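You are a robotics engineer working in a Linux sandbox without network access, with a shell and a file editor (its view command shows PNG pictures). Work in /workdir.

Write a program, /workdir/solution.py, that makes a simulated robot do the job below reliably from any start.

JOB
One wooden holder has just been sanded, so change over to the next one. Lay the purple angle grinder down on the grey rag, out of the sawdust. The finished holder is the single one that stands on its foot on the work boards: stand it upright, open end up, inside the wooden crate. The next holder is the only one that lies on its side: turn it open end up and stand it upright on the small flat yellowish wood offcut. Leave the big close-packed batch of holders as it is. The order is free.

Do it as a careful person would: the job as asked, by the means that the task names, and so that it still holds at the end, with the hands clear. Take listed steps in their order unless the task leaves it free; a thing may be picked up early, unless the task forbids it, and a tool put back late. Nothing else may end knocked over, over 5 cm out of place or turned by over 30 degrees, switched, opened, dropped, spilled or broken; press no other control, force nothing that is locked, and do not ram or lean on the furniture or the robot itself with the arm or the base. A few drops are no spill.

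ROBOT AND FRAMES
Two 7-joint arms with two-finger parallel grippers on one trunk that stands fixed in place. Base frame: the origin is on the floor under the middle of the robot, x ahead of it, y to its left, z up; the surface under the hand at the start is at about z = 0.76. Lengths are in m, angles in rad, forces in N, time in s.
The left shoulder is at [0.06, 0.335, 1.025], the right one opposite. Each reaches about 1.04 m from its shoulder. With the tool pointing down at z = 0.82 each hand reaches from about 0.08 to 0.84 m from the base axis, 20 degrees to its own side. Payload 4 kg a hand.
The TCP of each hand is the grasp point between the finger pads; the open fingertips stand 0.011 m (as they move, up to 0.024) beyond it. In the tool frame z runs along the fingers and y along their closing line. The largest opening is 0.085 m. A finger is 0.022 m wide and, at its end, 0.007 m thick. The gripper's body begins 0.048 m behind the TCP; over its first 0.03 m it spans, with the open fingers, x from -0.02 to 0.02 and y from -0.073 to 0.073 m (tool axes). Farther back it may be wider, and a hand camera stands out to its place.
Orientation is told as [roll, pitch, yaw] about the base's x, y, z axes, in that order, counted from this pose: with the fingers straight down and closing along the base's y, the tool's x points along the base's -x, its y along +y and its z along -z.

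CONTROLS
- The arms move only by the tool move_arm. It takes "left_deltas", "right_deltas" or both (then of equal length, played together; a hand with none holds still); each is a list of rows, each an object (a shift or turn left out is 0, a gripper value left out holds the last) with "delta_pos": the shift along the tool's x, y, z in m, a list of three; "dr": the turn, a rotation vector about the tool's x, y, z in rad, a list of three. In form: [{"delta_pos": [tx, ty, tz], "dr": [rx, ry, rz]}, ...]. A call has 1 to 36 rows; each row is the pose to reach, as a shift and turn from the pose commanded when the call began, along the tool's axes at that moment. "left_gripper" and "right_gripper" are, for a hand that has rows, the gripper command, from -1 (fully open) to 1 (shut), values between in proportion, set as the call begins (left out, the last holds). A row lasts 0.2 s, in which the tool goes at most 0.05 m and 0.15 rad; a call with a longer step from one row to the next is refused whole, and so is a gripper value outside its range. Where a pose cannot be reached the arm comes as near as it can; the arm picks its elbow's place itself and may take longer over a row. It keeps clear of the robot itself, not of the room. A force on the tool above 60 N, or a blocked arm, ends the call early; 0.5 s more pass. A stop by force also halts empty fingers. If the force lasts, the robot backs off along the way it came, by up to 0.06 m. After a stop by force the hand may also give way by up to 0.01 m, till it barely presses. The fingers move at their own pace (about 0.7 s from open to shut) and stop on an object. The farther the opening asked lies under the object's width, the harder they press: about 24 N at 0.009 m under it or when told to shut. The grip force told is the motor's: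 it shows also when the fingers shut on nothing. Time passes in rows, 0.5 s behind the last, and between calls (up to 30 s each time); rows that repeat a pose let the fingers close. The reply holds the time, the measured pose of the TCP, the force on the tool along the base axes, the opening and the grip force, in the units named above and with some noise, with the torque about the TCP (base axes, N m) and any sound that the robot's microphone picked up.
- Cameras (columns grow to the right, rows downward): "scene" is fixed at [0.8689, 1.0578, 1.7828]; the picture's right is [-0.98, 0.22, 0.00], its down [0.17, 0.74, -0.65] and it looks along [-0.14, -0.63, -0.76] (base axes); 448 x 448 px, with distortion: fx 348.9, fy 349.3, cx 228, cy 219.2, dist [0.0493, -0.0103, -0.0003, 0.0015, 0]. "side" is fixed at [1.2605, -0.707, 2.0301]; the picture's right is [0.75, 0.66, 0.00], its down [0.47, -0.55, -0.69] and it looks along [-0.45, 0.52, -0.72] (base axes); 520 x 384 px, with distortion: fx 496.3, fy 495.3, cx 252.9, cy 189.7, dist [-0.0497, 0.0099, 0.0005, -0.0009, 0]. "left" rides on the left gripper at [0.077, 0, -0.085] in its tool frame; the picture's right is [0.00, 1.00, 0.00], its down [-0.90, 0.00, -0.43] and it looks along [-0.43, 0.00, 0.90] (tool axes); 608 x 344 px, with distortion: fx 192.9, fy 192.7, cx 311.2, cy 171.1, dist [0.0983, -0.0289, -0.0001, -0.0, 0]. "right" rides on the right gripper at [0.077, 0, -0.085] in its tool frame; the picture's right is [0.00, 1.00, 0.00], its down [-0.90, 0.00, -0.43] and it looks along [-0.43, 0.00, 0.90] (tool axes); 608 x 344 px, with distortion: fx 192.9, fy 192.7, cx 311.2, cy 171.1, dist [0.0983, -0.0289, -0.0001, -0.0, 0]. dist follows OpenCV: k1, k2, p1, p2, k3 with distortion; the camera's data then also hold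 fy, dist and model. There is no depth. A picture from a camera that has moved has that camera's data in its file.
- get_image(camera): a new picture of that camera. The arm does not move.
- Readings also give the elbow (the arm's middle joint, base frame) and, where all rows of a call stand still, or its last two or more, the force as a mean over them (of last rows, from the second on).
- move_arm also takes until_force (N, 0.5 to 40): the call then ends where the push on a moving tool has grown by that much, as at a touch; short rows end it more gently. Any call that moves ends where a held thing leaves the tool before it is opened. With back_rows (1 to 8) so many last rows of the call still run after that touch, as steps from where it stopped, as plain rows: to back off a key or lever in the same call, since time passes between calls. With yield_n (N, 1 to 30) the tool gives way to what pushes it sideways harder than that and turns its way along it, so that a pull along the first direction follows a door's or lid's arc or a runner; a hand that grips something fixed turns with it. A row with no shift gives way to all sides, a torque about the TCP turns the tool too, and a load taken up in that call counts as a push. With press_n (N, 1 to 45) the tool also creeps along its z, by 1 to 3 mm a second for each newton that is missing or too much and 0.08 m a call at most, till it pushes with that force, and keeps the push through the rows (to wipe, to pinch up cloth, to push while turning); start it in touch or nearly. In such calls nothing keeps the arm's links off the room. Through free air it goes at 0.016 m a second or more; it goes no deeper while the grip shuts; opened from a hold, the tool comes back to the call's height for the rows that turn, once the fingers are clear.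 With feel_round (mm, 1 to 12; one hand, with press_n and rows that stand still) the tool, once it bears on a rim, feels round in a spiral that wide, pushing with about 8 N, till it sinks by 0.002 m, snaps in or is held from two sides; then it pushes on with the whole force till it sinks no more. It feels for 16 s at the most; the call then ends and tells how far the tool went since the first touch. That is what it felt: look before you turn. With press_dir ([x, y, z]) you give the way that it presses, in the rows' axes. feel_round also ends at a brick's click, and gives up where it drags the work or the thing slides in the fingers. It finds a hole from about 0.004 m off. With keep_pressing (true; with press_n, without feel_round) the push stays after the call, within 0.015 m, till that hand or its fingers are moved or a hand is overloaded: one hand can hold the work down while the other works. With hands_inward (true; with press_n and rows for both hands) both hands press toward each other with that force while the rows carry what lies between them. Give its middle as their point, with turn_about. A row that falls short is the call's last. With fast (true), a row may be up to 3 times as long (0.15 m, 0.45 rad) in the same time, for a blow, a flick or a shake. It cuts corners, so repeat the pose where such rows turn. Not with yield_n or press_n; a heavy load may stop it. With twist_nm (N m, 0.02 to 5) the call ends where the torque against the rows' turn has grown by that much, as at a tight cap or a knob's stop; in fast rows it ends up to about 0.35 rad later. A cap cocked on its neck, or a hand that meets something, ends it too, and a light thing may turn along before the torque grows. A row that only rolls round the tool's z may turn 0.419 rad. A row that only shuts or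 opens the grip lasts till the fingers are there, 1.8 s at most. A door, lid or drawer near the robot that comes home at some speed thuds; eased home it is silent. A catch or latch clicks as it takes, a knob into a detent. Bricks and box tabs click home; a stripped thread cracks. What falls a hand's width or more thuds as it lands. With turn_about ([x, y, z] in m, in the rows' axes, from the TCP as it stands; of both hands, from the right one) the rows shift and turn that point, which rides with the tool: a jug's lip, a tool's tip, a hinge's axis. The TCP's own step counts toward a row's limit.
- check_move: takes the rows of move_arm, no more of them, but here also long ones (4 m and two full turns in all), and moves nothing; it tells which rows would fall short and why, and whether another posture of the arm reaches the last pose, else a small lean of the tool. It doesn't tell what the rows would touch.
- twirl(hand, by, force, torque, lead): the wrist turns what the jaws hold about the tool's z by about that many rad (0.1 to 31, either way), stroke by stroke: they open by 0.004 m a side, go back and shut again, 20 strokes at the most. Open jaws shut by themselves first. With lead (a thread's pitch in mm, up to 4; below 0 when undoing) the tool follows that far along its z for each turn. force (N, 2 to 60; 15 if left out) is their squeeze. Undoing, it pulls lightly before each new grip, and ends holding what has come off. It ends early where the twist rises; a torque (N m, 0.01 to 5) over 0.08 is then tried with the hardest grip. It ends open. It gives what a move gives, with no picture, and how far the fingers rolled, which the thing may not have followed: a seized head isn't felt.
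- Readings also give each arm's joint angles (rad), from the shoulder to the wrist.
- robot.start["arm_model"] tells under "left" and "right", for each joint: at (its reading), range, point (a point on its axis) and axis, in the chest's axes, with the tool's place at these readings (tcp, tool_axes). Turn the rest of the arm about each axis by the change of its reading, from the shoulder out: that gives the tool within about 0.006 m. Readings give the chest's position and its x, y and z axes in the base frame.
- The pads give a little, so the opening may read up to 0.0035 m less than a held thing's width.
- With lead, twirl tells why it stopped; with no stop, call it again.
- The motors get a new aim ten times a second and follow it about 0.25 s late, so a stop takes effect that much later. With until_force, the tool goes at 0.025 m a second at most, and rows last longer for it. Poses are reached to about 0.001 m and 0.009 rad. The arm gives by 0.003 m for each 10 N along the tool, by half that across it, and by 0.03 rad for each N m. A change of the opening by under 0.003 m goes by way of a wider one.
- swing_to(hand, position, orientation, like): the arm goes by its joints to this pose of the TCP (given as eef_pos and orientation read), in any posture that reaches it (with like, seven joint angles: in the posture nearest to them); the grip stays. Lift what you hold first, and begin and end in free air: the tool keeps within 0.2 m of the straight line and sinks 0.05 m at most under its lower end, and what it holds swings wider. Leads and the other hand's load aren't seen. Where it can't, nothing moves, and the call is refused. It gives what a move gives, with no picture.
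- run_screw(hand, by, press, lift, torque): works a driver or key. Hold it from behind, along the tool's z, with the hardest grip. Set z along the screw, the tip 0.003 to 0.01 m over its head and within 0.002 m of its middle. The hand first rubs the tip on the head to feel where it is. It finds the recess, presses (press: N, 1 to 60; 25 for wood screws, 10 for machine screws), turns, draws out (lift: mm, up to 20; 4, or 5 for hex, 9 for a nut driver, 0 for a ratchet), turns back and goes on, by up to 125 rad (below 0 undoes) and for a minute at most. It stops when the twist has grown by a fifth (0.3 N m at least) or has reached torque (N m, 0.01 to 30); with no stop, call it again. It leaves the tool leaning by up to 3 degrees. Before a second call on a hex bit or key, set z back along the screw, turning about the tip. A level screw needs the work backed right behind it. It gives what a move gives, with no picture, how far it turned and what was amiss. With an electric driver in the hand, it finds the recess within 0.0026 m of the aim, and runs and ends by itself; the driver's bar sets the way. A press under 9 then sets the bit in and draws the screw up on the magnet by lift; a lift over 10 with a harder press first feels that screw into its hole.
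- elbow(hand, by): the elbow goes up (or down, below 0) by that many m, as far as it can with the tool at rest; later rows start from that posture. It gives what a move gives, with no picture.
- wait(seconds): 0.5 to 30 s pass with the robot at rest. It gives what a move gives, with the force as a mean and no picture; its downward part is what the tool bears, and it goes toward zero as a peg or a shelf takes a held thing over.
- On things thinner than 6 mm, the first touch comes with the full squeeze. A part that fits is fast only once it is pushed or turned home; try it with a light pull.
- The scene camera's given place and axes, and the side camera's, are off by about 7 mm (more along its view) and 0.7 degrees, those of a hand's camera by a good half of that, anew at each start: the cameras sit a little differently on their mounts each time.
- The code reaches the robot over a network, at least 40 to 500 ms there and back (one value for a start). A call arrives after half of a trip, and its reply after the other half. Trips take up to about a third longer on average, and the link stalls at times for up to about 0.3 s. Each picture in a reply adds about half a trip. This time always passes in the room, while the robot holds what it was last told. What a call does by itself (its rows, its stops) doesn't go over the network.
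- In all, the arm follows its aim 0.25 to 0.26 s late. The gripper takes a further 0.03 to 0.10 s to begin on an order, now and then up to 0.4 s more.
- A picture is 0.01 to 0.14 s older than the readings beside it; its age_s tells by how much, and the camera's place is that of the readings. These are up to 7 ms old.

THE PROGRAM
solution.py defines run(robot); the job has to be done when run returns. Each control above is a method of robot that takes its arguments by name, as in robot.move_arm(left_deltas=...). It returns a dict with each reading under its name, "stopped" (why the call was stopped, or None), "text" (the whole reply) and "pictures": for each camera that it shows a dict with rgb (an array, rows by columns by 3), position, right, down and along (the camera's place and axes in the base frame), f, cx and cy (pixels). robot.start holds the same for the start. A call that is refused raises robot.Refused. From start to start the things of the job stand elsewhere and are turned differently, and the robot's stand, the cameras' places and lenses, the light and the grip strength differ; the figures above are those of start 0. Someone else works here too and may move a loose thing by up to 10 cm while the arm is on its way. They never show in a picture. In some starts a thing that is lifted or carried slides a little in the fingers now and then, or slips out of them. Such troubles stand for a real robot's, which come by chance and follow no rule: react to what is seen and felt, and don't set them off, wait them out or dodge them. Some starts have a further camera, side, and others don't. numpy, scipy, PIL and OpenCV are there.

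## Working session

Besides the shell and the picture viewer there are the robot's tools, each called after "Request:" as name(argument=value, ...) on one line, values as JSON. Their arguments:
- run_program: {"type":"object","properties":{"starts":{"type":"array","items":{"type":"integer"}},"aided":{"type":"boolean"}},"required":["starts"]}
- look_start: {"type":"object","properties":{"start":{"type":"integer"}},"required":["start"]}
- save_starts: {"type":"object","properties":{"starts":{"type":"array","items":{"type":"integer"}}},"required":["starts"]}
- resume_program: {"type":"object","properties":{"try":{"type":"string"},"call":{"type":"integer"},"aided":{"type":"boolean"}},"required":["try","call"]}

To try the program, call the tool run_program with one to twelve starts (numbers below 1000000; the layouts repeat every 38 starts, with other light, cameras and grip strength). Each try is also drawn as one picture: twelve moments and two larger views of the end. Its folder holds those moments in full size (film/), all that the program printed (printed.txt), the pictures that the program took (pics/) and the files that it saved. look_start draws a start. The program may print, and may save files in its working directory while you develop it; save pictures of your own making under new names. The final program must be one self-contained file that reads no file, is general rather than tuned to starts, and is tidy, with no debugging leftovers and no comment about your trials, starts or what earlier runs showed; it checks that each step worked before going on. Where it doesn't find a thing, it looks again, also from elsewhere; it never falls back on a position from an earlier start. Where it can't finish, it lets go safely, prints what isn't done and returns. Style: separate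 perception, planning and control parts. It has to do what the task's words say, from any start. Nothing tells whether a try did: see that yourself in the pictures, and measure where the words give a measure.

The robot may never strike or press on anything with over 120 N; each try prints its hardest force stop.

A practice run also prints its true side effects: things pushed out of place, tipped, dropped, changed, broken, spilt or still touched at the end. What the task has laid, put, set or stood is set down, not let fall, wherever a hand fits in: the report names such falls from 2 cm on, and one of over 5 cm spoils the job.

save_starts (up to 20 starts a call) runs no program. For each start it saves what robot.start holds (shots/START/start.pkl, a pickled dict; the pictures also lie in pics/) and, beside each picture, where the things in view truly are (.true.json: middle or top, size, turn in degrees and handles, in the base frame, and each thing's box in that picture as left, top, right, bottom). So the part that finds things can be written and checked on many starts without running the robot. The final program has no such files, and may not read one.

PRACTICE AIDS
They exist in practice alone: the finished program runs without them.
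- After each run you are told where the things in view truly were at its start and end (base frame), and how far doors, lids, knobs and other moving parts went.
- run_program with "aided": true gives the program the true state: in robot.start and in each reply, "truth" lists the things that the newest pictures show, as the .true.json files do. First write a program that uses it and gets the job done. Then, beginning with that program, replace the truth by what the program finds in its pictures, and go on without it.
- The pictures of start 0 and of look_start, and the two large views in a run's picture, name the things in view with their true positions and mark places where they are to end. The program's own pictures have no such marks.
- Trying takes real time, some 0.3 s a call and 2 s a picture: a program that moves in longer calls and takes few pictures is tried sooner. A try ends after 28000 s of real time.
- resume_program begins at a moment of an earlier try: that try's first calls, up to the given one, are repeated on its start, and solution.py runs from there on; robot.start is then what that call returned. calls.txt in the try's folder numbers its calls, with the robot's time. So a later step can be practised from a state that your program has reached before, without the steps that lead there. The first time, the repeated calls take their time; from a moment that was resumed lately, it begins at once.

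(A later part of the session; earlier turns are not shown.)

```bash
cd /workdir && ls && wc -l src/* && cat build.sh && cat src/10_base* src/50_plan*
```

```text
__pycache__
build.sh
dev
pics
runs
shots
solution.py
src
start0
   211 src/10_base.py
   257 src/20_view.py
   333 src/30_models.py
   170 src/40_colour.py
   391 src/50_plan.py
   241 src/52_holder.py
   104 src/54_crate.py
    86 src/56_grinder.py
   188 src/60_arm.py
   143 src/70_look.py
   247 src/75_handling.py
   164 src/80_job.py
  2535 total
#!/bin/bash
# build.sh [extra files]: concatenates the parts into solution.py
cd /workdir; cat src/*.py "$@" > solution.py; python3 -m py_compile solution.py && wc -l solution.py
"""Change-over at a sanding bench.

The finished holder goes upright into the crate, the lying holder upright onto
the offcut, and the angle grinder onto the rag.

Parts: shapes and frames, perception, planning, control, and the job itself.
Lengths are in metres and angles in radians, in the robot's base frame.
"""
import copy
import itertools
from contextlib import suppress
from dataclasses import dataclass, replace
from functools import cached_property

import cv2
import numpy as np
from scipy.optimize import least_squares
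from scipy.spatial.transform import Rotation, Slerp

# =============================================================================
# Shapes and frames
# =============================================================================

UP = np.array([0.0, 0.0, 1.0])
deg = np.radians

HOLDER_HALF = 0.059            # half the length, from the middle to foot or mouth
HOLDER_FOOT = 0.029            # half the width at the foot
HOLDER_MOUTH = 0.035           # half the width at the mouth
HOLDER_WALL = 0.005
HOLDER_FLOOR = -0.044          # the inner floor, along the axis
HOLDER_GROOVES = (-0.034, -0.018, 0.018, 0.034)    # pale rings, along the axis
STANCES = ("standing", "lying", "inverted")
HOLDER_TAPER = np.arctan((HOLDER_MOUTH - HOLDER_FOOT) / (2 * HOLDER_HALF))

CRATE_HALF = np.array([0.20, 0.15])
CRATE_HEIGHT = 0.21
CRATE_WALL = 0.012
CRATE_POST = 0.025
CRATE_FLOOR = 0.012

OFFCUT_HEIGHT = 0.022
OFFCUT_OUTLINE = np.array([(-43, 15), (-1, 42), (37, 37), (43, 9), (39, -30), (0, -41), (-36, -29)]) / 1000

# The grinder's x runs along its body towards the head, its y towards the sanding pad.
GRINDER_RADIUS = 0.030
GRINDER_TAIL, GRINDER_SEAM, GRINDER_NECK, GRINDER_NOSE = -0.122, -0.027, 0.090, 0.153
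GRINDER_PAD = np.array([0.122, 0.058, 0.0])
GRINDER_PAD_RADIUS = 0.055
GRINDER_LYING_HEIGHT = 0.034   # of its axis

MAX_OPENING = 0.085

HOLDERS = ("next", "finished")
NAMES = {"finished": "finished holder", "next": "next holder", "grinder": "grinder", "crate": "crate",
         "offcut": "offcut"}


class Trouble(Exception):
    """A step did not work out; the job decides whether to try it again."""


class NoPlan(Trouble):
    """A step cannot be done as things stand."""


def unit(v):
    return np.asarray(v, float) / np.linalg.norm(v)


def wrap(angle, period=2 * np.pi):
    return (angle + period / 2) % period - period / 2


def level(heading):
    """The horizontal unit vector with this heading."""
    return np.array([np.cos(heading), np.sin(heading), 0.0])


def heading_of(v):
    return np.arctan2(v[..., 1], v[..., 0])


def gap(a, b):
    """The horizontal distance between two points."""
    return np.linalg.norm(np.asarray(a)[..., :2] - np.asarray(b)[..., :2], axis=-1)


def turn(rotvec):
    return cv2.Rodrigues(np.asarray(rotvec, float))[0]


def rotvec_of(R):
    return Rotation.from_matrix(R).as_rotvec()


class Pose:
    """A rigid frame, or an array of them: the columns of R are the axes, p is the origin."""

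    def __init__(self, p=(0.0, 0.0, 0.0), R=np.eye(3)):
        self.p = np.array(p, float)
        self.R = np.array(np.broadcast_to(R, self.p.shape + (3,)), float)

    @classmethod
    def stack(cls, poses):
        return cls([pose.p for pose in poses], [pose.R for pose in poses])

    def __getitem__(self, index):
        return Pose(self.p[index], self.R[index])

    def __len__(self):
        return len(self.p)

    def __matmul__(self, other):
        return Pose(self.p + (self.R @ other.p[..., None])[..., 0], self.R @ other.R)

    def inverse(self):
        return Pose(-self.R.T @ self.p, self.R.T)

    def place(self, points):
        """Points of this frame in the base frame."""
        origin = self.p if self.p.ndim == 1 else self.p[..., None, :]
        return np.asarray(points) @ np.swapaxes(self.R, -1, -2) + origin

    def local(self, points):
        return (np.asarray(points) - self.p) @ self.R

    def shifted(self, by):
        return Pose(self.p + by, self.R)

    def backed(self, distance):
        return self.shifted(-distance * self.z)

    def spun(self, angle):
        """Turned about the vertical through its origin."""
        return Pose(self.p, turn(angle * UP) @ self.R)

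    @property
    def z(self):
        return self.R[..., 2]

    @property
    def yaw(self):
        return heading_of(self.R[..., 0])


def flat_pose(x, y, z, yaw):
    return Pose((x, y, z), turn(yaw * UP))


def tool_axes(heading, lean, roll=0.0):
    """A tool that points down, leaning towards a heading, with its camera on top."""
    z = np.sin(lean) * level(heading) - np.cos(lean) * UP
    x = np.cos(lean) * level(heading) + np.sin(lean) * UP
    return np.column_stack([x, np.cross(z, x), z]) @ turn(roll * UP)


def in_crate(crate, points):
    return np.all(np.abs(crate.local(points)[..., :2]) < CRATE_HALF, -1)


def holder_width(along):
    """Half the holder's width at this distance from its middle towards the mouth."""
    return (HOLDER_FOOT + HOLDER_MOUTH) / 2 + along * np.tan(HOLDER_TAPER)


def holder_pose(stance, x, y, yaw, ground):
    """A holder at rest; its z runs from foot to mouth. Lying, yaw is the heading of z."""
    if stance == "standing":
        return flat_pose(x, y, ground + HOLDER_HALF, yaw)
    if stance == "inverted":
        return Pose((x, y, ground + HOLDER_HALF), turn(yaw * UP) @ turn([np.pi, 0, 0]))
    return Pose((x, y, ground + holder_width(0.0)),
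                turn(yaw * UP) @ turn([0, np.pi / 2 - HOLDER_TAPER, 0]))


def stance_of(pose):
    return "standing" if pose.z[2] > 0.7 else "inverted" if pose.z[2] < -0.7 else "lying"


def upright(pose):
    return pose.z[2] > np.cos(deg(8))


def fingertip(opening):
    """How far the fingers' ends stand beyond the TCP."""
    return 0.011 + 0.013 * (1 - (opening / MAX_OPENING) ** 2)


def hand_balls(opening):
    """The hand and wrist as balls (x, y, z, radius) in the tool frame."""
    half, tip = opening / 2, fingertip(opening)
    balls = []
    for sx, sy in itertools.product((-1, 1), repeat=2):
        for back, radius in ((0.004, 0.004), (0.014, 0.005), (0.024, 0.005), (0.034, 0.005)):
            balls.append((sx * (0.011 - radius), sy * (half + radius), tip - back, radius))
        balls += [(sx * 0.005, sy * (half + 0.009), tip - 0.044, 0.010),
                  (sx * 0.005, sy * (half + 0.019), tip - 0.054, 0.013),
                  (sx * 0.006, sy * (half * 0.6 + 0.012), -0.056, 0.013),
                  (sx * 0.005, sy * (half * 0.3 + 0.044), -0.079, 0.016),
                  (-0.043, sy * 0.009, -0.099 + sx * 0.009, 0.012)]
    balls += [(0.0, y, -0.069, 0.021) for y in (-0.02, 0.0, 0.02)]
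    balls += [(0.026 * np.cos(a), 0.026 * np.sin(a), -0.092, 0.012)
              for a in np.arange(12) * np.pi / 6]
    balls += [(0.0, 0.0, z, 0.040) for z in np.arange(-0.12, -0.27, -0.02)]
    balls += [(0.0, 0.0, -0.31, 0.065)]
    return np.array(balls)


CAMERA_BALLS = np.array([(x, side * y, z, 0.02) for side in (-1, 0, 1)
                         for x, y, z in ((0.085, 0.015, -0.096), (0.06, 0.0, -0.11), (0.056, 0.03, -0.15))])


# =============================================================================
# Planning: reach, clearance and routes
# =============================================================================

APPROACH = 0.09         # the hand comes in, and backs out, this far along its fingers
VIEW_DISTANCE = 0.31
LEAST_CLEARANCE = 0.010
GOOD_CLEARANCE = 0.035
SHOULDER_TORQUE = 34.8                # N m
ARM_WEIGHTS = (19.4, 18.9, 10.4)      # N: the arm's own weight, shared out to elbow, wrist and TCP
FOREARM_BALL = np.array([(0.0, 0.0, 0.0, 0.055)])


@dataclass
class Box:
    pose: Pose
    half: tuple
    flare: float = 0.0    # how much wider it gets per unit of its height

    def distance(self, points):
        x, y, z = np.moveaxis(self.pose.local(points), -1, 0)
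        wider = self.flare * np.clip(z, -self.half[2], self.half[2])
        x, y, z = np.abs(x) - self.half[0] - wider, np.abs(y) - self.half[1] - wider, np.abs(z) - self.half[2]
        outside = np.sqrt(x.clip(0) ** 2 + y.clip(0) ** 2 + z.clip(0) ** 2)
        return outside + np.minimum(np.maximum(np.maximum(x, y), z), 0)


def slab(top):
    """All of the bench up to this height."""
    return Box(Pose((0.8, 0.3, top - 0.5)), (1.0, 1.5, 0.5))


def holder_boxes(holder):
    return [Box(holder, (holder_width(0.0), holder_width(0.0), HOLDER_HALF), np.tan(HOLDER_TAPER))]


def crate_boxes(crate):
    (x, y), z, wall, post = CRATE_HALF, CRATE_HEIGHT / 2, CRATE_WALL / 2, CRATE_POST / 2
    parts = [((side * (x - wall), 0, z), (wall, y, z)) for side in (-1, 1)]
    parts += [((0, side * (y - wall), z), (x, wall, z)) for side in (-1, 1)]
    parts += [((a * (x - CRATE_WALL - post), b * (y - CRATE_WALL - post), z), (post, post, z))
              for a in (-1, 1) for b in (-1, 1)]
    return [Box(crate @ Pose(centre), half) for centre, half in parts]


def grinder_boxes(grinder):
    return [Box(grinder @ Pose(((GRINDER_TAIL + 0.06) / 2, 0, 0)), ((0.06 - GRINDER_TAIL) / 2, 0.031, 0.033)),
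            Box(grinder @ Pose(((GRINDER_NOSE + 0.06) / 2, 0, 0)), ((GRINDER_NOSE - 0.06) / 2, 0.04, 0.04)),
            Box(grinder @ Pose(GRINDER_PAD), (GRINDER_PAD_RADIUS, 0.016, GRINDER_PAD_RADIUS))]


def offcut_boxes(offcut):
    return [Box(offcut @ Pose((0, 0, OFFCUT_HEIGHT / 2)), (0.041, 0.041, OFFCUT_HEIGHT / 2))]


def rag_boxes(rag, ground, height=0.03):
    (x, y), size, angle = cv2.minAreaRect(rag.outline)
    return [Box(flat_pose(x, y, ground, deg(angle)), (size[0] / 2 - 0.015, size[1] / 2 - 0.015, height))]


HOLDER_BALLS = np.array([(a * (holder_width(z) - 0.008), b * (holder_width(z) - 0.008), z, 0.009)
                         for a, b in itertools.product((-1, 0, 1), repeat=2)
                         for z in (-0.05, -0.025, 0.0, 0.025, 0.05)])
GRINDER_BALLS = np.array(
    [(x, 0, 0, 0.032) for x in np.arange(GRINDER_TAIL + 0.025, GRINDER_NOSE - 0.02, 0.025)]
    + [(*(GRINDER_PAD + 0.042 * np.array([np.cos(a), 0, np.sin(a)])), 0.014) for a in np.arange(10) * np.pi / 5])


def balls_in(frame, balls):
    return np.column_stack([frame.place(balls[:, :3]), balls[:, 3]])


def clearance(poses, balls, boxes):
    """For each pose, the least distance between balls that ride with it and the boxes."""
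    centres = poses.place(balls[:, :3])
    least = np.full(centres.shape[:-2], 1.0)
    low, high = centres.reshape(-1, 3).min(0), centres.reshape(-1, 3).max(0)
    for box in boxes:
        if np.linalg.norm(box.pose.p - box.pose.p.clip(low, high)) < np.linalg.norm(box.half) + 0.15:
            least = np.minimum(least, np.min(box.distance(centres) - balls[:, 3], -1))
    return least


def tightness(clear, least=LEAST_CLEARANCE, good=GOOD_CLEARANCE):
    """A cost: 0 with good clearance, 1 with the least allowed, infinite below it."""
    return np.where(clear < least, np.inf, ramp(clear, good, least) ** 2)


@dataclass
class Scene:
    """What is known of the bench."""

    ground: float
    crate: Pose
    finished: Pose
    next: Pose
    offcut: Pose
    grinder: Pose
    rag: Rag
    bench: BenchMap

    def boxes(self, *without):
        """Boxes round all that a hand must keep clear of, but for the parts named."""
        parts = {"bench": [slab(self.ground - 0.008)],
                 "crate": crate_boxes(self.crate), "finished": holder_boxes(self.finished),
                 "next": holder_boxes(self.next), "offcut": offcut_boxes(self.offcut),
                 "grinder": grinder_boxes(self.grinder), "rag": rag_boxes(self.rag, self.ground)}
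        return [box for name, boxes in parts.items() if name not in without for box in boxes]


class Reach:
    """What one arm can reach with its elbow up."""

    def __init__(self, start, side):
        model = start["arm_model"][side]
        self.side = side
        self.mirror = 1 if side == "left" else -1
        joints = np.array([model["point"][1], model["point"][3], model["point"][5], model["tcp"]])
        self.shoulder = np.array(start["chest position"]) + np.array(start["chest axes"]).T @ joints[0]
        self.upper, self.fore, self.hand = np.linalg.norm(np.diff(joints, axis=0), axis=1)
        self.nearest, self.farthest = 0.29, self.upper + self.fore - 0.008

    def _span(self, tool):
        return tool.backed(self.hand).p - self.shoulder

    def joints(self, tool, like=None):
        """The joint angles; of the wrist's two postures, the less wound one, or the one nearer to `like`."""
        span = self._span(tool)
        length, heading = np.linalg.norm(span, axis=-1), heading_of(span)
        a, b = self.upper, self.fore
        elbow = np.pi - np.arccos(np.clip((a * a + b * b - length ** 2) / (2 * a * b), -1, 1))
        lift = np.arccos(span[..., 2] / length) - np.arccos(
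            np.clip((a * a + length ** 2 - b * b) / (2 * a * length), -1, 1))
        angles = np.stack([heading, lift + elbow], -1)
        forearm = Rotation.from_euler("ZY", angles.reshape(-1, 2)).as_matrix().reshape(tool.R.shape)
        m = np.swapaxes(forearm, -1, -2) @ tool.R * (-1, -1, 1)
        wrist = np.stack([self.mirror * np.arctan2(m[..., 1, 2], m[..., 0, 2]), np.arccos(m[..., 2, 2].clip(-1, 1)),
                          self.mirror * np.arctan2(m[..., 2, 1], -m[..., 2, 0])], -1)
        flipped = wrap(wrist * (1, -1, 1) + (np.pi, 0, np.pi))
        if like is None:
            flip = np.abs(flipped[..., ::2]).max(-1) + 1.0 < np.abs(wrist[..., ::2]).max(-1)
        else:
            wrist, flipped = (like[4:] + wrap(angles - like[4:]) for angles in (wrist, flipped))
            flip = np.abs(flipped - like[4:]).sum(-1) < np.abs(wrist - like[4:]).sum(-1)
        return np.concatenate([np.stack([-self.mirror * heading, lift, 0 * lift, elbow], -1),
                               np.where(flip[..., None], flipped, wrist)], -1)

    def tools(self, joints):
        """The tool's poses at rows of joint angles."""
        heading, lift, elbow = -self.mirror * joints[:, 0], joints[:, 1], joints[:, 3]
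        upper, fore = (Rotation.from_euler("ZY", np.column_stack([heading, pitch])) for pitch in (lift, lift + elbow))
        R = (fore * Rotation.from_euler("ZYZ", joints[:, 4:] * (self.mirror, 1, self.mirror))).as_matrix() * (-1, -1, 1)
        return Pose(self.shoulder + upper.apply(self.upper * UP) + fore.apply(self.fore * UP), R).backed(-self.hand)

    def way(self, start, goal, like):
        """Close-set poses from start to goal: straight, or joint by joint where the wrist would wind up."""
        count = 3 + int(np.linalg.norm(goal.p - start.p) / 0.012 + angle_between(start, goal) / 0.06)
        straight = self.within(between(start, goal, np.linspace(0, 1, count)))
        first, last = self.joints(start, like), self.joints(goal)
        joints = self.joints(straight, (first + last) / 2)
        if np.abs(np.diff(np.vstack([first, joints, last]), axis=0)).max() < 0.25 and np.abs(joints[:, 5]).max() < 2.0:
            return straight
        return self.tools(np.linspace(first, last, 3 + int(np.abs(last - first).sum() / 0.05)))

    def cost(self, tool):
        """How awkward a pose is; infinite if it is out of reach."""
        length, q = np.linalg.norm(self._span(tool), axis=-1), self.joints(tool)
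        roll, bend = np.abs(q[..., 4::2]).max(-1), np.abs(q[..., 5])
        cost = (0.5 * ramp(length, self.farthest - 0.03, self.farthest) ** 2 + ramp(length, 0.40, self.nearest) ** 2
                + 0.08 * roll + ramp(roll, 1.9, 2.7) + ramp(bend, 1.6, 1.95) + 0.4 * ramp(q[..., 5], 0.4, 0.0)
                + ramp(np.abs(q[..., 0]), 1.2, 2.0) + 2 * ramp(q[..., 1], 0.15, -0.35))
        able = (length > self.nearest) & (length < self.farthest) & (roll < 2.7) & (bend < 1.95)
        return np.where(able, cost, np.inf)

    def elbow(self, tool):
        swing, lift = np.moveaxis(self.joints(tool)[..., :2] * (-self.mirror, 1), -1, 0)
        return self.shoulder + self.upper * np.stack(
            [np.sin(lift) * np.cos(swing), np.sin(lift) * np.sin(swing), np.cos(lift)], -1)

    def payload(self, tool):
        """The weight that the shoulder's motor can lift at this pose, besides the arm's own."""
        points = [self.elbow(tool), tool.backed(self.hand).p, tool.p]
        outward = self._span(tool) * (1, 1, 0)
        outward /= np.linalg.norm(outward, axis=-1, keepdims=True)
        levers = [np.sum((point - self.shoulder) * outward, -1) for point in points]
        return (SHOULDER_TORQUE - np.tensordot(ARM_WEIGHTS, levers, 1)) / np.maximum(levers[-1], 0.1)

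    def within(self, tool, margin=0.0):
        """The pose, shifted level towards or away from the shoulder if it is out of reach."""
        span = self._span(tool)
        flat = np.linalg.norm(span[..., :2], axis=-1)
        limits = [np.sqrt(np.maximum(r * r - span[..., 2] ** 2, 0.01))
                  for r in (self.nearest - 0.01 + margin, self.farthest + 0.002 - margin)]
        return tool.shifted(span * (1, 1, 0) * (np.clip(flat, *limits) / flat - 1)[..., None])

    def eased(self, tool):
        """The pose brought within reach, and turned about the TCP if the wrist cannot bend that far."""
        for _ in range(3):
            tool = self.within(tool)
            joints = self.joints(tool)
            if abs(joints[5]) > 1.93:
                joints[5] = joints[5].clip(-1.85, 1.85)
                tool = Pose(tool.p, self.tools(joints[None]).R[0])
        return self.within(tool)

    def heading_to(self, point):
        return heading_of(np.asarray(point)[..., :2] - self.shoulder[:2])


def travel_cost(joints, other_joints):
    return 0.12 * np.abs(joints - other_joints).sum(-1)


def whole_hand(opening=MAX_OPENING, load=None):
    return np.vstack([hand_balls(opening), CAMERA_BALLS] + ([] if load is None else [load]))


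def access_cost(reach, tools, boxes, opening=MAX_OPENING):
    """The cost of coming in to each of these poses along the fingers, or of backing out of it."""
    cost = reach.cost(tools)
    hand = whole_hand(opening)
    worst = np.zeros_like(cost)
    for back in np.linspace(0, APPROACH, 4):
        able = np.isfinite(cost + worst)
        if able.any():
            worst[able] = np.maximum(worst[able], tightness(clearance(tools[able].backed(back), hand, boxes)))
    able = np.isfinite(cost + worst)
    if able.any():
        wrist, elbow = tools[able].backed(reach.hand).p, reach.elbow(tools[able])
        forearm = Pose([wrist + share * (elbow - wrist) for share in (0.25, 0.5, 0.75)])
        worst[able] += tightness(clearance(forearm, FOREARM_BALL, boxes).min(0))
    return cost + worst + 0.3 * reach.cost(reach.within(tools.backed(APPROACH)))


def between(start, end, shares):
    """Poses on the straight way from one to the other."""
    shares = np.asarray(shares, float)[:, None]
    spin = Rotation.from_rotvec(shares * rotvec_of(end.R @ start.R.T)).as_matrix()
    return Pose(start.p + shares * (end.p - start.p), spin @ start.R)


def angle_between(a, b):
    return np.linalg.norm(rotvec_of(a.R.T @ b.R))


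def plan_route(reach, start, like, goal, balls, boxes, above):
    """Legs to the goal, each an array of close-set poses: up, across above a given height, and down."""
    def straight(a, b):
        return reach.within(between(a, b, np.linspace(0, 1, 3 + int(np.linalg.norm(b.p - a.p) / 0.012))))

    def room(leg):
        return clearance(leg, balls, boxes).min()

    leaving, arriving = (min(room(end), GOOD_CLEARANCE) - 0.003 for end in (start, goal))
    direct = reach.way(start, goal, like)
    if np.linalg.norm(direct.p - start.p, axis=1).max() < 0.06 and room(direct) >= min(leaving, arriving):
        return [direct]
    best, best_slack, below = None, -np.inf, boxes + [slab(above)]
    for height in np.arange(min(start.p[2], goal.p[2]), max(1.30, start.p[2] + 0.01), 0.02):
        for back in (0.0, 0.06):
            a, b = (end.backed(back * (end.p[2] < height)) for end in (start, goal))
            a, b = (reach.eased(end.shifted(max(height - end.p[2], 0) * UP)) for end in (a, b))
            legs = [straight(start, a), reach.way(a, b, like), straight(b, goal)]
            slack = min(room(legs[0]) - leaving, room(legs[2]) - arriving,
                        clearance(legs[1], balls, below).min() - GOOD_CLEARANCE + 0.005)
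            if slack >= 0:
                return legs
            if slack > best_slack:
                best, best_slack = legs, slack
    if best_slack < min(0.002 - min(leaving, arriving), -0.002):
        raise Trouble("no clear way")
    return best


def out_of_sight(tools, points, balls, crate):
    """For each tool pose, the share of the points that its camera cannot see past the hand, its load and the crate."""
    cameras = tools @ CAMERA_IN_TOOL
    rays = (points - cameras.p[:, None]) @ cameras.R
    hidden = (np.abs(rays[..., 0]) > 1.3 * rays[..., 2]) | (np.abs(rays[..., 1]) > 0.8 * rays[..., 2])
    rays /= np.linalg.norm(rays, axis=-1, keepdims=True)
    for centre, radius in zip(CAMERA_IN_TOOL.local(balls[:, :3]), balls[:, 3] + 0.008):
        if centre[2] > 0.02:
            hidden |= rays @ centre > np.sqrt(max(centre @ centre - radius ** 2, 0))
    if crate is not None:
        hidden |= [hidden_by(crate, eye, points) for eye in cameras.p]
    return hidden.mean(1)


def outline_points(scene, name):
    """Some points round a thing that a picture of it should show."""
    if name == "crate":
        return scene.crate.place([(*corner, CRATE_HEIGHT + 0.001) for corner, _ in rectangle(*CRATE_HALF)]
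                                 + [(*np.add(*side) / 2, CRATE_HEIGHT + 0.001) for side in rectangle(*CRATE_HALF)])
    middle = np.r_[scene.rag.middle, scene.ground] if name == "rag" else getattr(scene, name).p
    radius = 0.11 if name in ("rag", "grinder") else 0.045
    return middle + radius * np.array([level(a) for a in np.arange(8) * np.pi / 4]) + 0.02 * UP


def search_height(scene, name):
    """A hand that keeps above this height cannot meet the thing, wherever it has got to."""
    return scene.ground + (CRATE_HEIGHT if name == "crate" else 2 * HOLDER_HALF)


def brink_cost(scene, points):
    """What is carried is kept over the bench, where it can be picked up again if it slips."""
    return 4 * ramp(scene.bench.margin(points), 0.07, 0.0)


def plan_viewpoints(reach, like, scene, name, count, opening, load):
    """Tool poses from which the camera has a thing in plain view, from well apart."""
    balls, boxes = whole_hand(opening, load), scene.boxes() + [slab(search_height(scene, name))]
    points = outline_points(scene, name)
    target = points.mean(0)
    options = []
    for side, slant, raised in itertools.product(deg(np.arange(-80, 81, 20)), deg((0, 15, 30, 45)), deg((15, 0))):
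        heading = reach.heading_to(target) + side
        axes = tool_axes(heading, slant + raised)
        eye = target - VIEW_DISTANCE * (np.sin(slant) * level(heading) - np.cos(slant) * UP)
        options.append(Pose(eye - axes @ CAMERA_IN_TOOL.p, axes))
    tools = reach.within(Pose.stack(options), 0.03)
    eyes, joints = (tools @ CAMERA_IN_TOOL).p, reach.joints(tools)
    cost = (reach.cost(tools) + tightness(clearance(tools, balls, boxes), 0.03, 0.06)
            + 4 * out_of_sight(tools, points, balls, scene.crate) + (load is not None) * brink_cost(scene, tools.p))
    chosen = []
    while len(chosen) < count and np.isfinite(cost.min()):
        best = np.argmin(cost + travel_cost(joints, like))
        chosen.append(tools[best])
        apart = np.linalg.norm(eyes - eyes[best], axis=1)
        like, cost = joints[best], cost + 3 * tightness(apart, 0.05, 0.7 * VIEW_DISTANCE) ** 0.5
    return chosen


def plan_glance(reach, like, scene, name, tool, balls, boxes):
    """A pose on the way to the tool's from which the camera sees a support past the held thing."""
    forward = unit((tool.z + tool.R[:, 0]) * (1, 1, 0))
    across = np.cross(UP, forward)
    heights = (0.23, 0.28) if name == "crate" else (0.04, 0.08, 0.13)
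    options, detours = [], []
    for back, side, up, yaw, dip in itertools.product((0, 0.06, 0.12, 0.18), (0, 0.08, -0.08), heights,
                                                      deg((0, 22, -22, 45, -45)), deg((0, 20, 40, 55))):
        shift = side * across - back * forward + up * UP
        options.append(Pose(tool.p + shift, turn(yaw * UP) @ turn(dip * across) @ tool.R))
        detours.append(4 * np.linalg.norm(shift))
    tools = Pose.stack(options)
    joints = reach.joints(tools)
    detours += travel_cost(joints, like) + 3 * travel_cost(joints, reach.joints(tool))
    cost = (reach.cost(tools) + tightness(clearance(tools, balls, boxes), 0.02, 0.05) + brink_cost(scene, tools.p)
            + 10 * out_of_sight(tools, outline_points(scene, name), balls, scene.crate) + detours)
    if not np.isfinite(cost.min()):
        raise Trouble(f"no place to look at the {NAMES[name]} from")
    return tools[np.argmin(cost)]


@dataclass
class Transfer:
    """With the tool at `pick`, bring a thing to `target`: by a "drag" or "slide", to a "rest" or to its "place"."""

    pick: Pose
    target: Pose
    kind: str


def plan_slide(reach, scene, name, balls, picks, pick_costs, onward_cost, kind="slide"):
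    """A straight slide of a thing along the boards, to where the cost of going on with it is least.

    It comes no nearer to anything that it is close to already, and never passes over the rag."""
    thing = getattr(scene, name)
    grips, opening = thing.inverse() @ picks, MAX_OPENING * (kind == "slide")
    things = scene.boxes(name, "bench", "rag") + rag_boxes(scene.rag, scene.ground, 0.3)
    at_first = [min(clearance(thing, balls, [box]), 0.010) - 0.002 for box in things]
    best, plan = np.inf, None
    for heading in deg(np.arange(0, 360, 7.5)):
        targets = Pose(thing.p + np.outer(np.arange(0.02, 0.36, 0.02), level(heading)), thing.R)
        squeeze = [tightness(np.minimum.accumulate(clearance(targets, balls, [box])), least, 0.03)
                   for box, least in zip(things, at_first)]
        cost = 5 * gap(targets.p, thing.p) + np.max(squeeze, 0) + brink_cost(scene, targets.p)
        hopeful = cost + pick_costs.min() < best
        if not hopeful.any():
            continue
        targets = targets[hopeful]
        cost = ((cost[hopeful] + onward_cost(targets))[:, None] + pick_costs
                + access_cost(reach, targets[:, None] @ grips, scene.boxes(name, "rag"), opening))
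        if cost.min() < best:
            best = cost.min()
            target, grip = np.unravel_index(np.argmin(cost), cost.shape)
            plan = Transfer(picks[grip], targets[target], kind)
    if plan is None:
        raise NoPlan(f"the {NAMES[name]} can be neither lifted where it is nor slid to a better place")
    return plan
```

```bash
cd /workdir && cat src/52_holder*
```

```text
# =============================================================================
# Planning: moving a holder
# =============================================================================

REGRIP_COST = 2.0
SAFE_REACH = 0.80   # a holder that falls no farther out than this can be picked up again
SHALLOW = 0.022     # a grip this far back from a lying holder's axis keeps the fingers clear of cloth under it


@dataclass
class Places:
    """Poses at which a holder may be put down, with a cost for each."""

    poses: Pose
    costs: np.ndarray


def holder_grips():
    """Grips across two opposite walls, in the holder's frame, with their costs.

    Held by its middle, an upright holder could slide down a long way without falling out."""
    grips, costs = [], []
    palm = hand_balls(0.066)
    palm = palm[np.abs(palm[:, 1]) < 0.03]
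    for lean in (0, 10, 20, 25, 30, 35, 40, 45, 50, 55, 60, 65, 70, 80, 90, 100, 110, 120, 130, 140, 150, 165):
        spots = (0.042, 0.030) if lean < 70 else (0.030, 0.0) if lean <= 100 else (-0.02, -0.04)
        backs = (0.0, 0.012, SHALLOW) if 70 <= lean <= 110 else (0.0, 0.012)
        for along, back, roll in itertools.product(spots, backs, (0.0, np.pi)):
            grip = Pose(along * UP, tool_axes(0.0, deg(lean), roll)).backed(back)
            if clearance(grip, palm, holder_boxes(Pose())) > 0.006 and grip.p[2] < 0.046:
                grips.append(grip)
                costs.append(15 * back + 8 * abs(along) + 0.1 * (roll > 0) + 1.2 * (back == SHALLOW) + (along == 0))
    return Pose.stack(grips), np.array(costs)


GRIPS, GRIP_COSTS = holder_grips()
QUARTERS = Pose.stack([Pose(R=turn(k * np.pi / 2 * UP)) for k in range(4)])


def from_above(tools):
    return (tools.z[..., 2] < 0.02) & (np.abs(tools.R[..., 2, 1]) < 0.6)


def attitude_cost(tools):
    """The hand is best pointed downwards, with its camera on top."""
    return 3 * ramp(tools.z[..., 2], -0.15, 0.02) + 0.5 * ramp(tools.R[..., 2, 0], 0.0, -0.5)


def holder_access(reach, holders, grips, boxes, like=None):
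    """Costs [pose, quarter turn, grip] of the open hand coming to holders at these poses.

    `like` are, for each grip, the joint angles that the arm comes from."""
    cost = np.full((len(holders), 4, len(grips)), np.inf)
    for k in range(4):
        tools = (holders @ QUARTERS[k])[:, None] @ grips
        usable = from_above(tools)
        if usable.any():
            tools = tools[usable]
            cost[:, k][usable] = access_cost(reach, tools, boxes) + attitude_cost(tools)
            if like is not None:
                cost[:, k][usable] += travel_cost(reach.joints(tools), like[np.nonzero(usable)[1]])
    return cost


def holder_picks(reach, holder, boxes, slants, offsets=(0.0,)):
    """For each grip, the cost and the tool pose of its best pick, turned by a slant and set aside by an offset."""
    best, picks = np.full(len(GRIPS), np.inf), Pose(GRIPS.p, GRIPS.R)
    hand = hand_balls(MAX_OPENING)
    for slant, offset, k in itertools.product(slants, offsets, range(4)):
        tools = holder @ QUARTERS[k] @ GRIPS
        tools = Pose(tools.p, turn(slant) @ tools.R) @ Pose((0, offset, 0))
        slant_cost = 8 * np.linalg.norm(slant) + 50 * abs(offset)
        usable = from_above(tools) & (best > slant_cost)
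        if not usable.any():
            continue
        tools, cost = tools[usable], np.full(len(GRIPS), np.inf)
        room = np.min([clearance(tools.backed(back), hand, holder_boxes(holder))
                       for back in np.arange(0, 0.06, 0.01)], 0)
        cost[usable] = (access_cost(reach, tools, boxes) + tightness(room, 0.002, 0.007) + slant_cost
                        + attitude_cost(tools))
        better = cost < best
        best[better] = cost[better]
        picks.p[better], picks.R[better] = tools.p[better[usable]], tools.R[better[usable]]
    return best + GRIP_COSTS, picks


def slanted_picks(reach, holder, boxes):
    """Picks that are firm enough only for sliding a holder."""
    angles = deg((0, 6, -6, 12, -12, 16, -16, 20, -20, 25, -25))
    if stance_of(holder) == "lying":
        return holder_picks(reach, holder, boxes, [spin * UP + roll * holder.z for spin in angles for roll in angles])
    return holder_picks(reach, holder, boxes, np.outer(np.r_[angles, deg((30, -30))], UP), (0.0, 0.005, -0.005))


def fingertip_poses(reach, holder, boxes):
    """Costs and poses of the shut hand with its fingertips on top of a holder that lies, or stands on its mouth."""
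    lying = stance_of(holder) == "lying"
    top = holder.p + (holder_width(0.0) if lying else HOLDER_HALF - 0.008) * UP
    along = unit(holder.R[:, 2 if lying else 0] * (1, 1, 0))
    spots = [a * (0.025 if lying else 0.01) * along + b * 0.01 * np.cross(UP, along)
             for a, b in itertools.product((-1, 0, 1), repeat=2)]
    tools, costs = [], []
    for side, lean in itertools.product(deg(np.arange(-100, 101, 20)), deg(np.arange(-27, 56, 9))):
        axes = tool_axes(reach.heading_to(top) + side, lean)
        tools += [Pose(top + spot + 0.011 * abs(np.sin(lean)) * UP, axes) for spot in spots]
        costs += [abs(lean) + 30 * np.linalg.norm(spot) for spot in spots]
    tools = Pose.stack(tools).backed(fingertip(0.0))
    return access_cost(reach, tools, boxes, 0.0) + costs, tools


def plan_holder_slide(reach, scene, name):
    """Moves a holder to where it can be gripped squarely: in a slanted grip, or else under the fingertips."""
    holder, boxes = getattr(scene, name), scene.boxes(name)

    def onward_cost(targets):
        clutter = np.min(gap(targets.p[:, None], scene.bench.bare), 1, initial=0.1) * ~in_crate(scene.crate, targets.p)
        return np.min(holder_access(reach, targets, GRIPS[::3], boxes) + GRIP_COSTS[::3], (1, 2)) + 20 * clutter

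    def slide(costs, tools, kind):
        few = np.argsort(costs)[:8]
        return plan_slide(reach, scene, name, HOLDER_BALLS, tools[few], costs[few], onward_cost, kind)

    try:
        return slide(*slanted_picks(reach, holder, boxes), "slide")
    except NoPlan:
        if stance_of(holder) == "standing":
            raise
    return slide(*fingertip_poses(reach, holder, boxes), "drag")


def best_places(reach, places, grips, boxes, like=None):
    """For each grip, the cost and the holder's pose of its best placing."""
    cost = holder_access(reach, places.poses, grips, boxes, like) + places.costs[:, None, None]
    cost = cost.reshape(-1, len(grips))
    index, quarter = np.divmod(cost.argmin(0), 4)
    return cost.min(0), places.poses[index] @ QUARTERS[quarter]


def crate_places(reach, scene):
    """Upright on the crate's floor, the middle preferred."""
    spots = scene.crate.place(list(itertools.product(np.linspace(-0.12, 0.12, 13), np.linspace(-0.08, 0.08, 9), [0])))
    spots = spots[np.argsort(gap(spots, reach.shoulder))[:70]]
    poses = Pose.stack([holder_pose("standing", x, y, reach.heading_to((x, y)) + side, scene.ground + CRATE_FLOOR)
                        for x, y, _ in spots for side in deg((0, 18, -18, 36, -36))])
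    room = clearance(poses, HOLDER_BALLS, crate_boxes(scene.crate))
    return Places(poses, 2 * gap(poses.p, scene.crate.p) + tightness(room, 0.015, 0.04))


def offcut_places(reach, scene):
    """Upright on the middle of the offcut; square with it, all four feet bear best."""
    turns = deg(np.arange(-45, 45, 7.5))
    return Places(Pose.stack([holder_pose("standing", *scene.offcut.p[:2], scene.offcut.yaw + angle,
                                          scene.ground + OFFCUT_HEIGHT) for angle in turns]), 0.5 * np.abs(turns))


def resting_places(reach, scene, name, count=12):
    """On bare boards well within reach, for putting a holder down in between; an inverted one is laid on its side."""
    holder = getattr(scene, name)
    stance = stance_of(holder)
    if stance == "inverted" and not in_crate(scene.crate, holder.p):
        stance = "lying"
    spots = np.column_stack([scene.bench.bare, np.full(len(scene.bench.bare), scene.ground + 0.02)])
    room = clearance(Pose(spots), np.zeros((1, 4)), scene.boxes(name, "bench"))
    cost = (tightness(room, 0.08, 0.16) + gap(spots, holder.p) + 3 * np.abs(gap(spots, reach.shoulder) - 0.58)
            + np.where(in_crate(scene.crate, spots), np.inf, 0))
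    poses = []
    while count and np.isfinite(cost.min()):
        spot = spots[np.argmin(cost)]
        cost[gap(spots, spot) < 0.06] = np.inf
        count -= 1
        poses += [holder_pose(stance, *spot[:2], yaw, scene.ground)
                  for yaw in deg(np.arange(0, 360 if stance == "lying" else 90, 15))]
    if not poses:
        raise NoPlan("no bare spot on the boards")
    poses = Pose.stack(poses)
    room = clearance(Pose(poses.p), np.zeros((1, 4)), scene.boxes(name, "bench"))
    return Places(poses, gap(poses.p, holder.p) + 0.5 * tightness(room, 0.05, 0.16))


def plan_holder(reach, scene, name, places):
    """The next transfer of a holder towards the places: directly, or to a rest where it can be taken anew."""
    holder, boxes = getattr(scene, name), scene.boxes(name)
    pick_cost, picks = holder_picks(reach, holder, boxes, np.outer(deg((0, 4, -4, 8, -8)), UP))
    if not np.isfinite(pick_cost).any():
        return plan_holder_slide(reach, scene, name)
    place_cost, targets = best_places(reach, places, GRIPS, boxes)
    if not np.isfinite(place_cost).any():
        raise NoPlan("the holder's place cannot be reached")
    picking, placing = reach.joints(picks), reach.joints(targets @ GRIPS)
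    grip = np.argmin(pick_cost + place_cost + travel_cost(picking, placing))
    direct = pick_cost[grip] + place_cost[grip]
    plan = Transfer(picks[grip], targets[grip], "place")
    if direct < REGRIP_COST + pick_cost.min() + (place_cost + GRIP_COSTS).min():
        return plan

    takes = np.nonzero(pick_cost < pick_cost.min() + 1.5)[0]
    gives = np.nonzero(place_cost < place_cost.min() + 1.0)[0]
    rests = resting_places(reach, scene, name)
    onward = holder_access(reach, rests.poses, GRIPS[gives], boxes, placing[gives]) + (place_cost + GRIP_COSTS)[gives]
    cost = (REGRIP_COST + pick_cost[takes] + holder_access(reach, rests.poses, GRIPS[takes], boxes, picking[takes])
            + (rests.costs + onward.min((1, 2)).clip(max=20))[:, None, None])
    if not np.isfinite(min(cost.min(), direct)):
        raise NoPlan("no room to take the holder anew")
    if direct + travel_cost(picking, placing)[grip] < cost.min():
        return plan
    rest, quarter, take = np.unravel_index(np.argmin(cost), cost.shape)
    return Transfer(picks[takes[take]], rests.poses[rest] @ QUARTERS[quarter], "rest")


def plan_drawing_in(reach, tool, balls, boxes):
    """A level move that brings a load away from the far edge of the bench before it is raised."""
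    headings = reach.heading_to(tool.p) + deg(np.arange(140, 221, 20))
    ways = Pose([tool.p + np.outer(np.arange(0, 0.25, 0.02), level(heading)) for heading in headings], tool.R)
    room = np.minimum.accumulate(clearance(ways, balls, boxes), 1)
    cost = (tightness(room, min(room[0, 0], 0.02) - 0.002) + reach.cost(ways) + gap(ways.p, tool.p)
            + 10 * np.maximum(gap(ways.p, reach.shoulder) - SAFE_REACH, 0))
    return ways[np.unravel_index(np.argmin(cost), cost.shape)]


def firmly_seated(in_hand):
    """Whether the middle of the pads is well on the holder's walls."""
    return holder_boxes(in_hand)[0].distance(np.zeros(3)) < -0.006


def over_a_rest(scene, name):
    """Whether a held holder would come to rest well if it were lowered straight down."""
    holder = getattr(scene, name)
    rise = holder.p[2] - scene.ground - (HOLDER_HALF if stance_of(holder) != "lying" else holder_width(0.0))
    room = clearance(holder.shifted(-rise * UP), HOLDER_BALLS, scene.boxes(name, "bench", "offcut"))
    return (rise < 0.07 and room > 0.005 and scene.bench.margin(holder.p) > 0.04
            and not np.sin(deg(15)) < abs(holder.z[2]) < np.cos(deg(15)))


def plan_placing(reach, like, scene, name, places, grip):
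    """The best of the places for a holder that is held with this grip."""
    cost, targets = best_places(reach, places, Pose.stack([grip]), scene.boxes(name), like[None])
    if not np.isfinite(cost[0]):
        raise Trouble("the holder cannot be put there as it is held")
    return targets[0]
```

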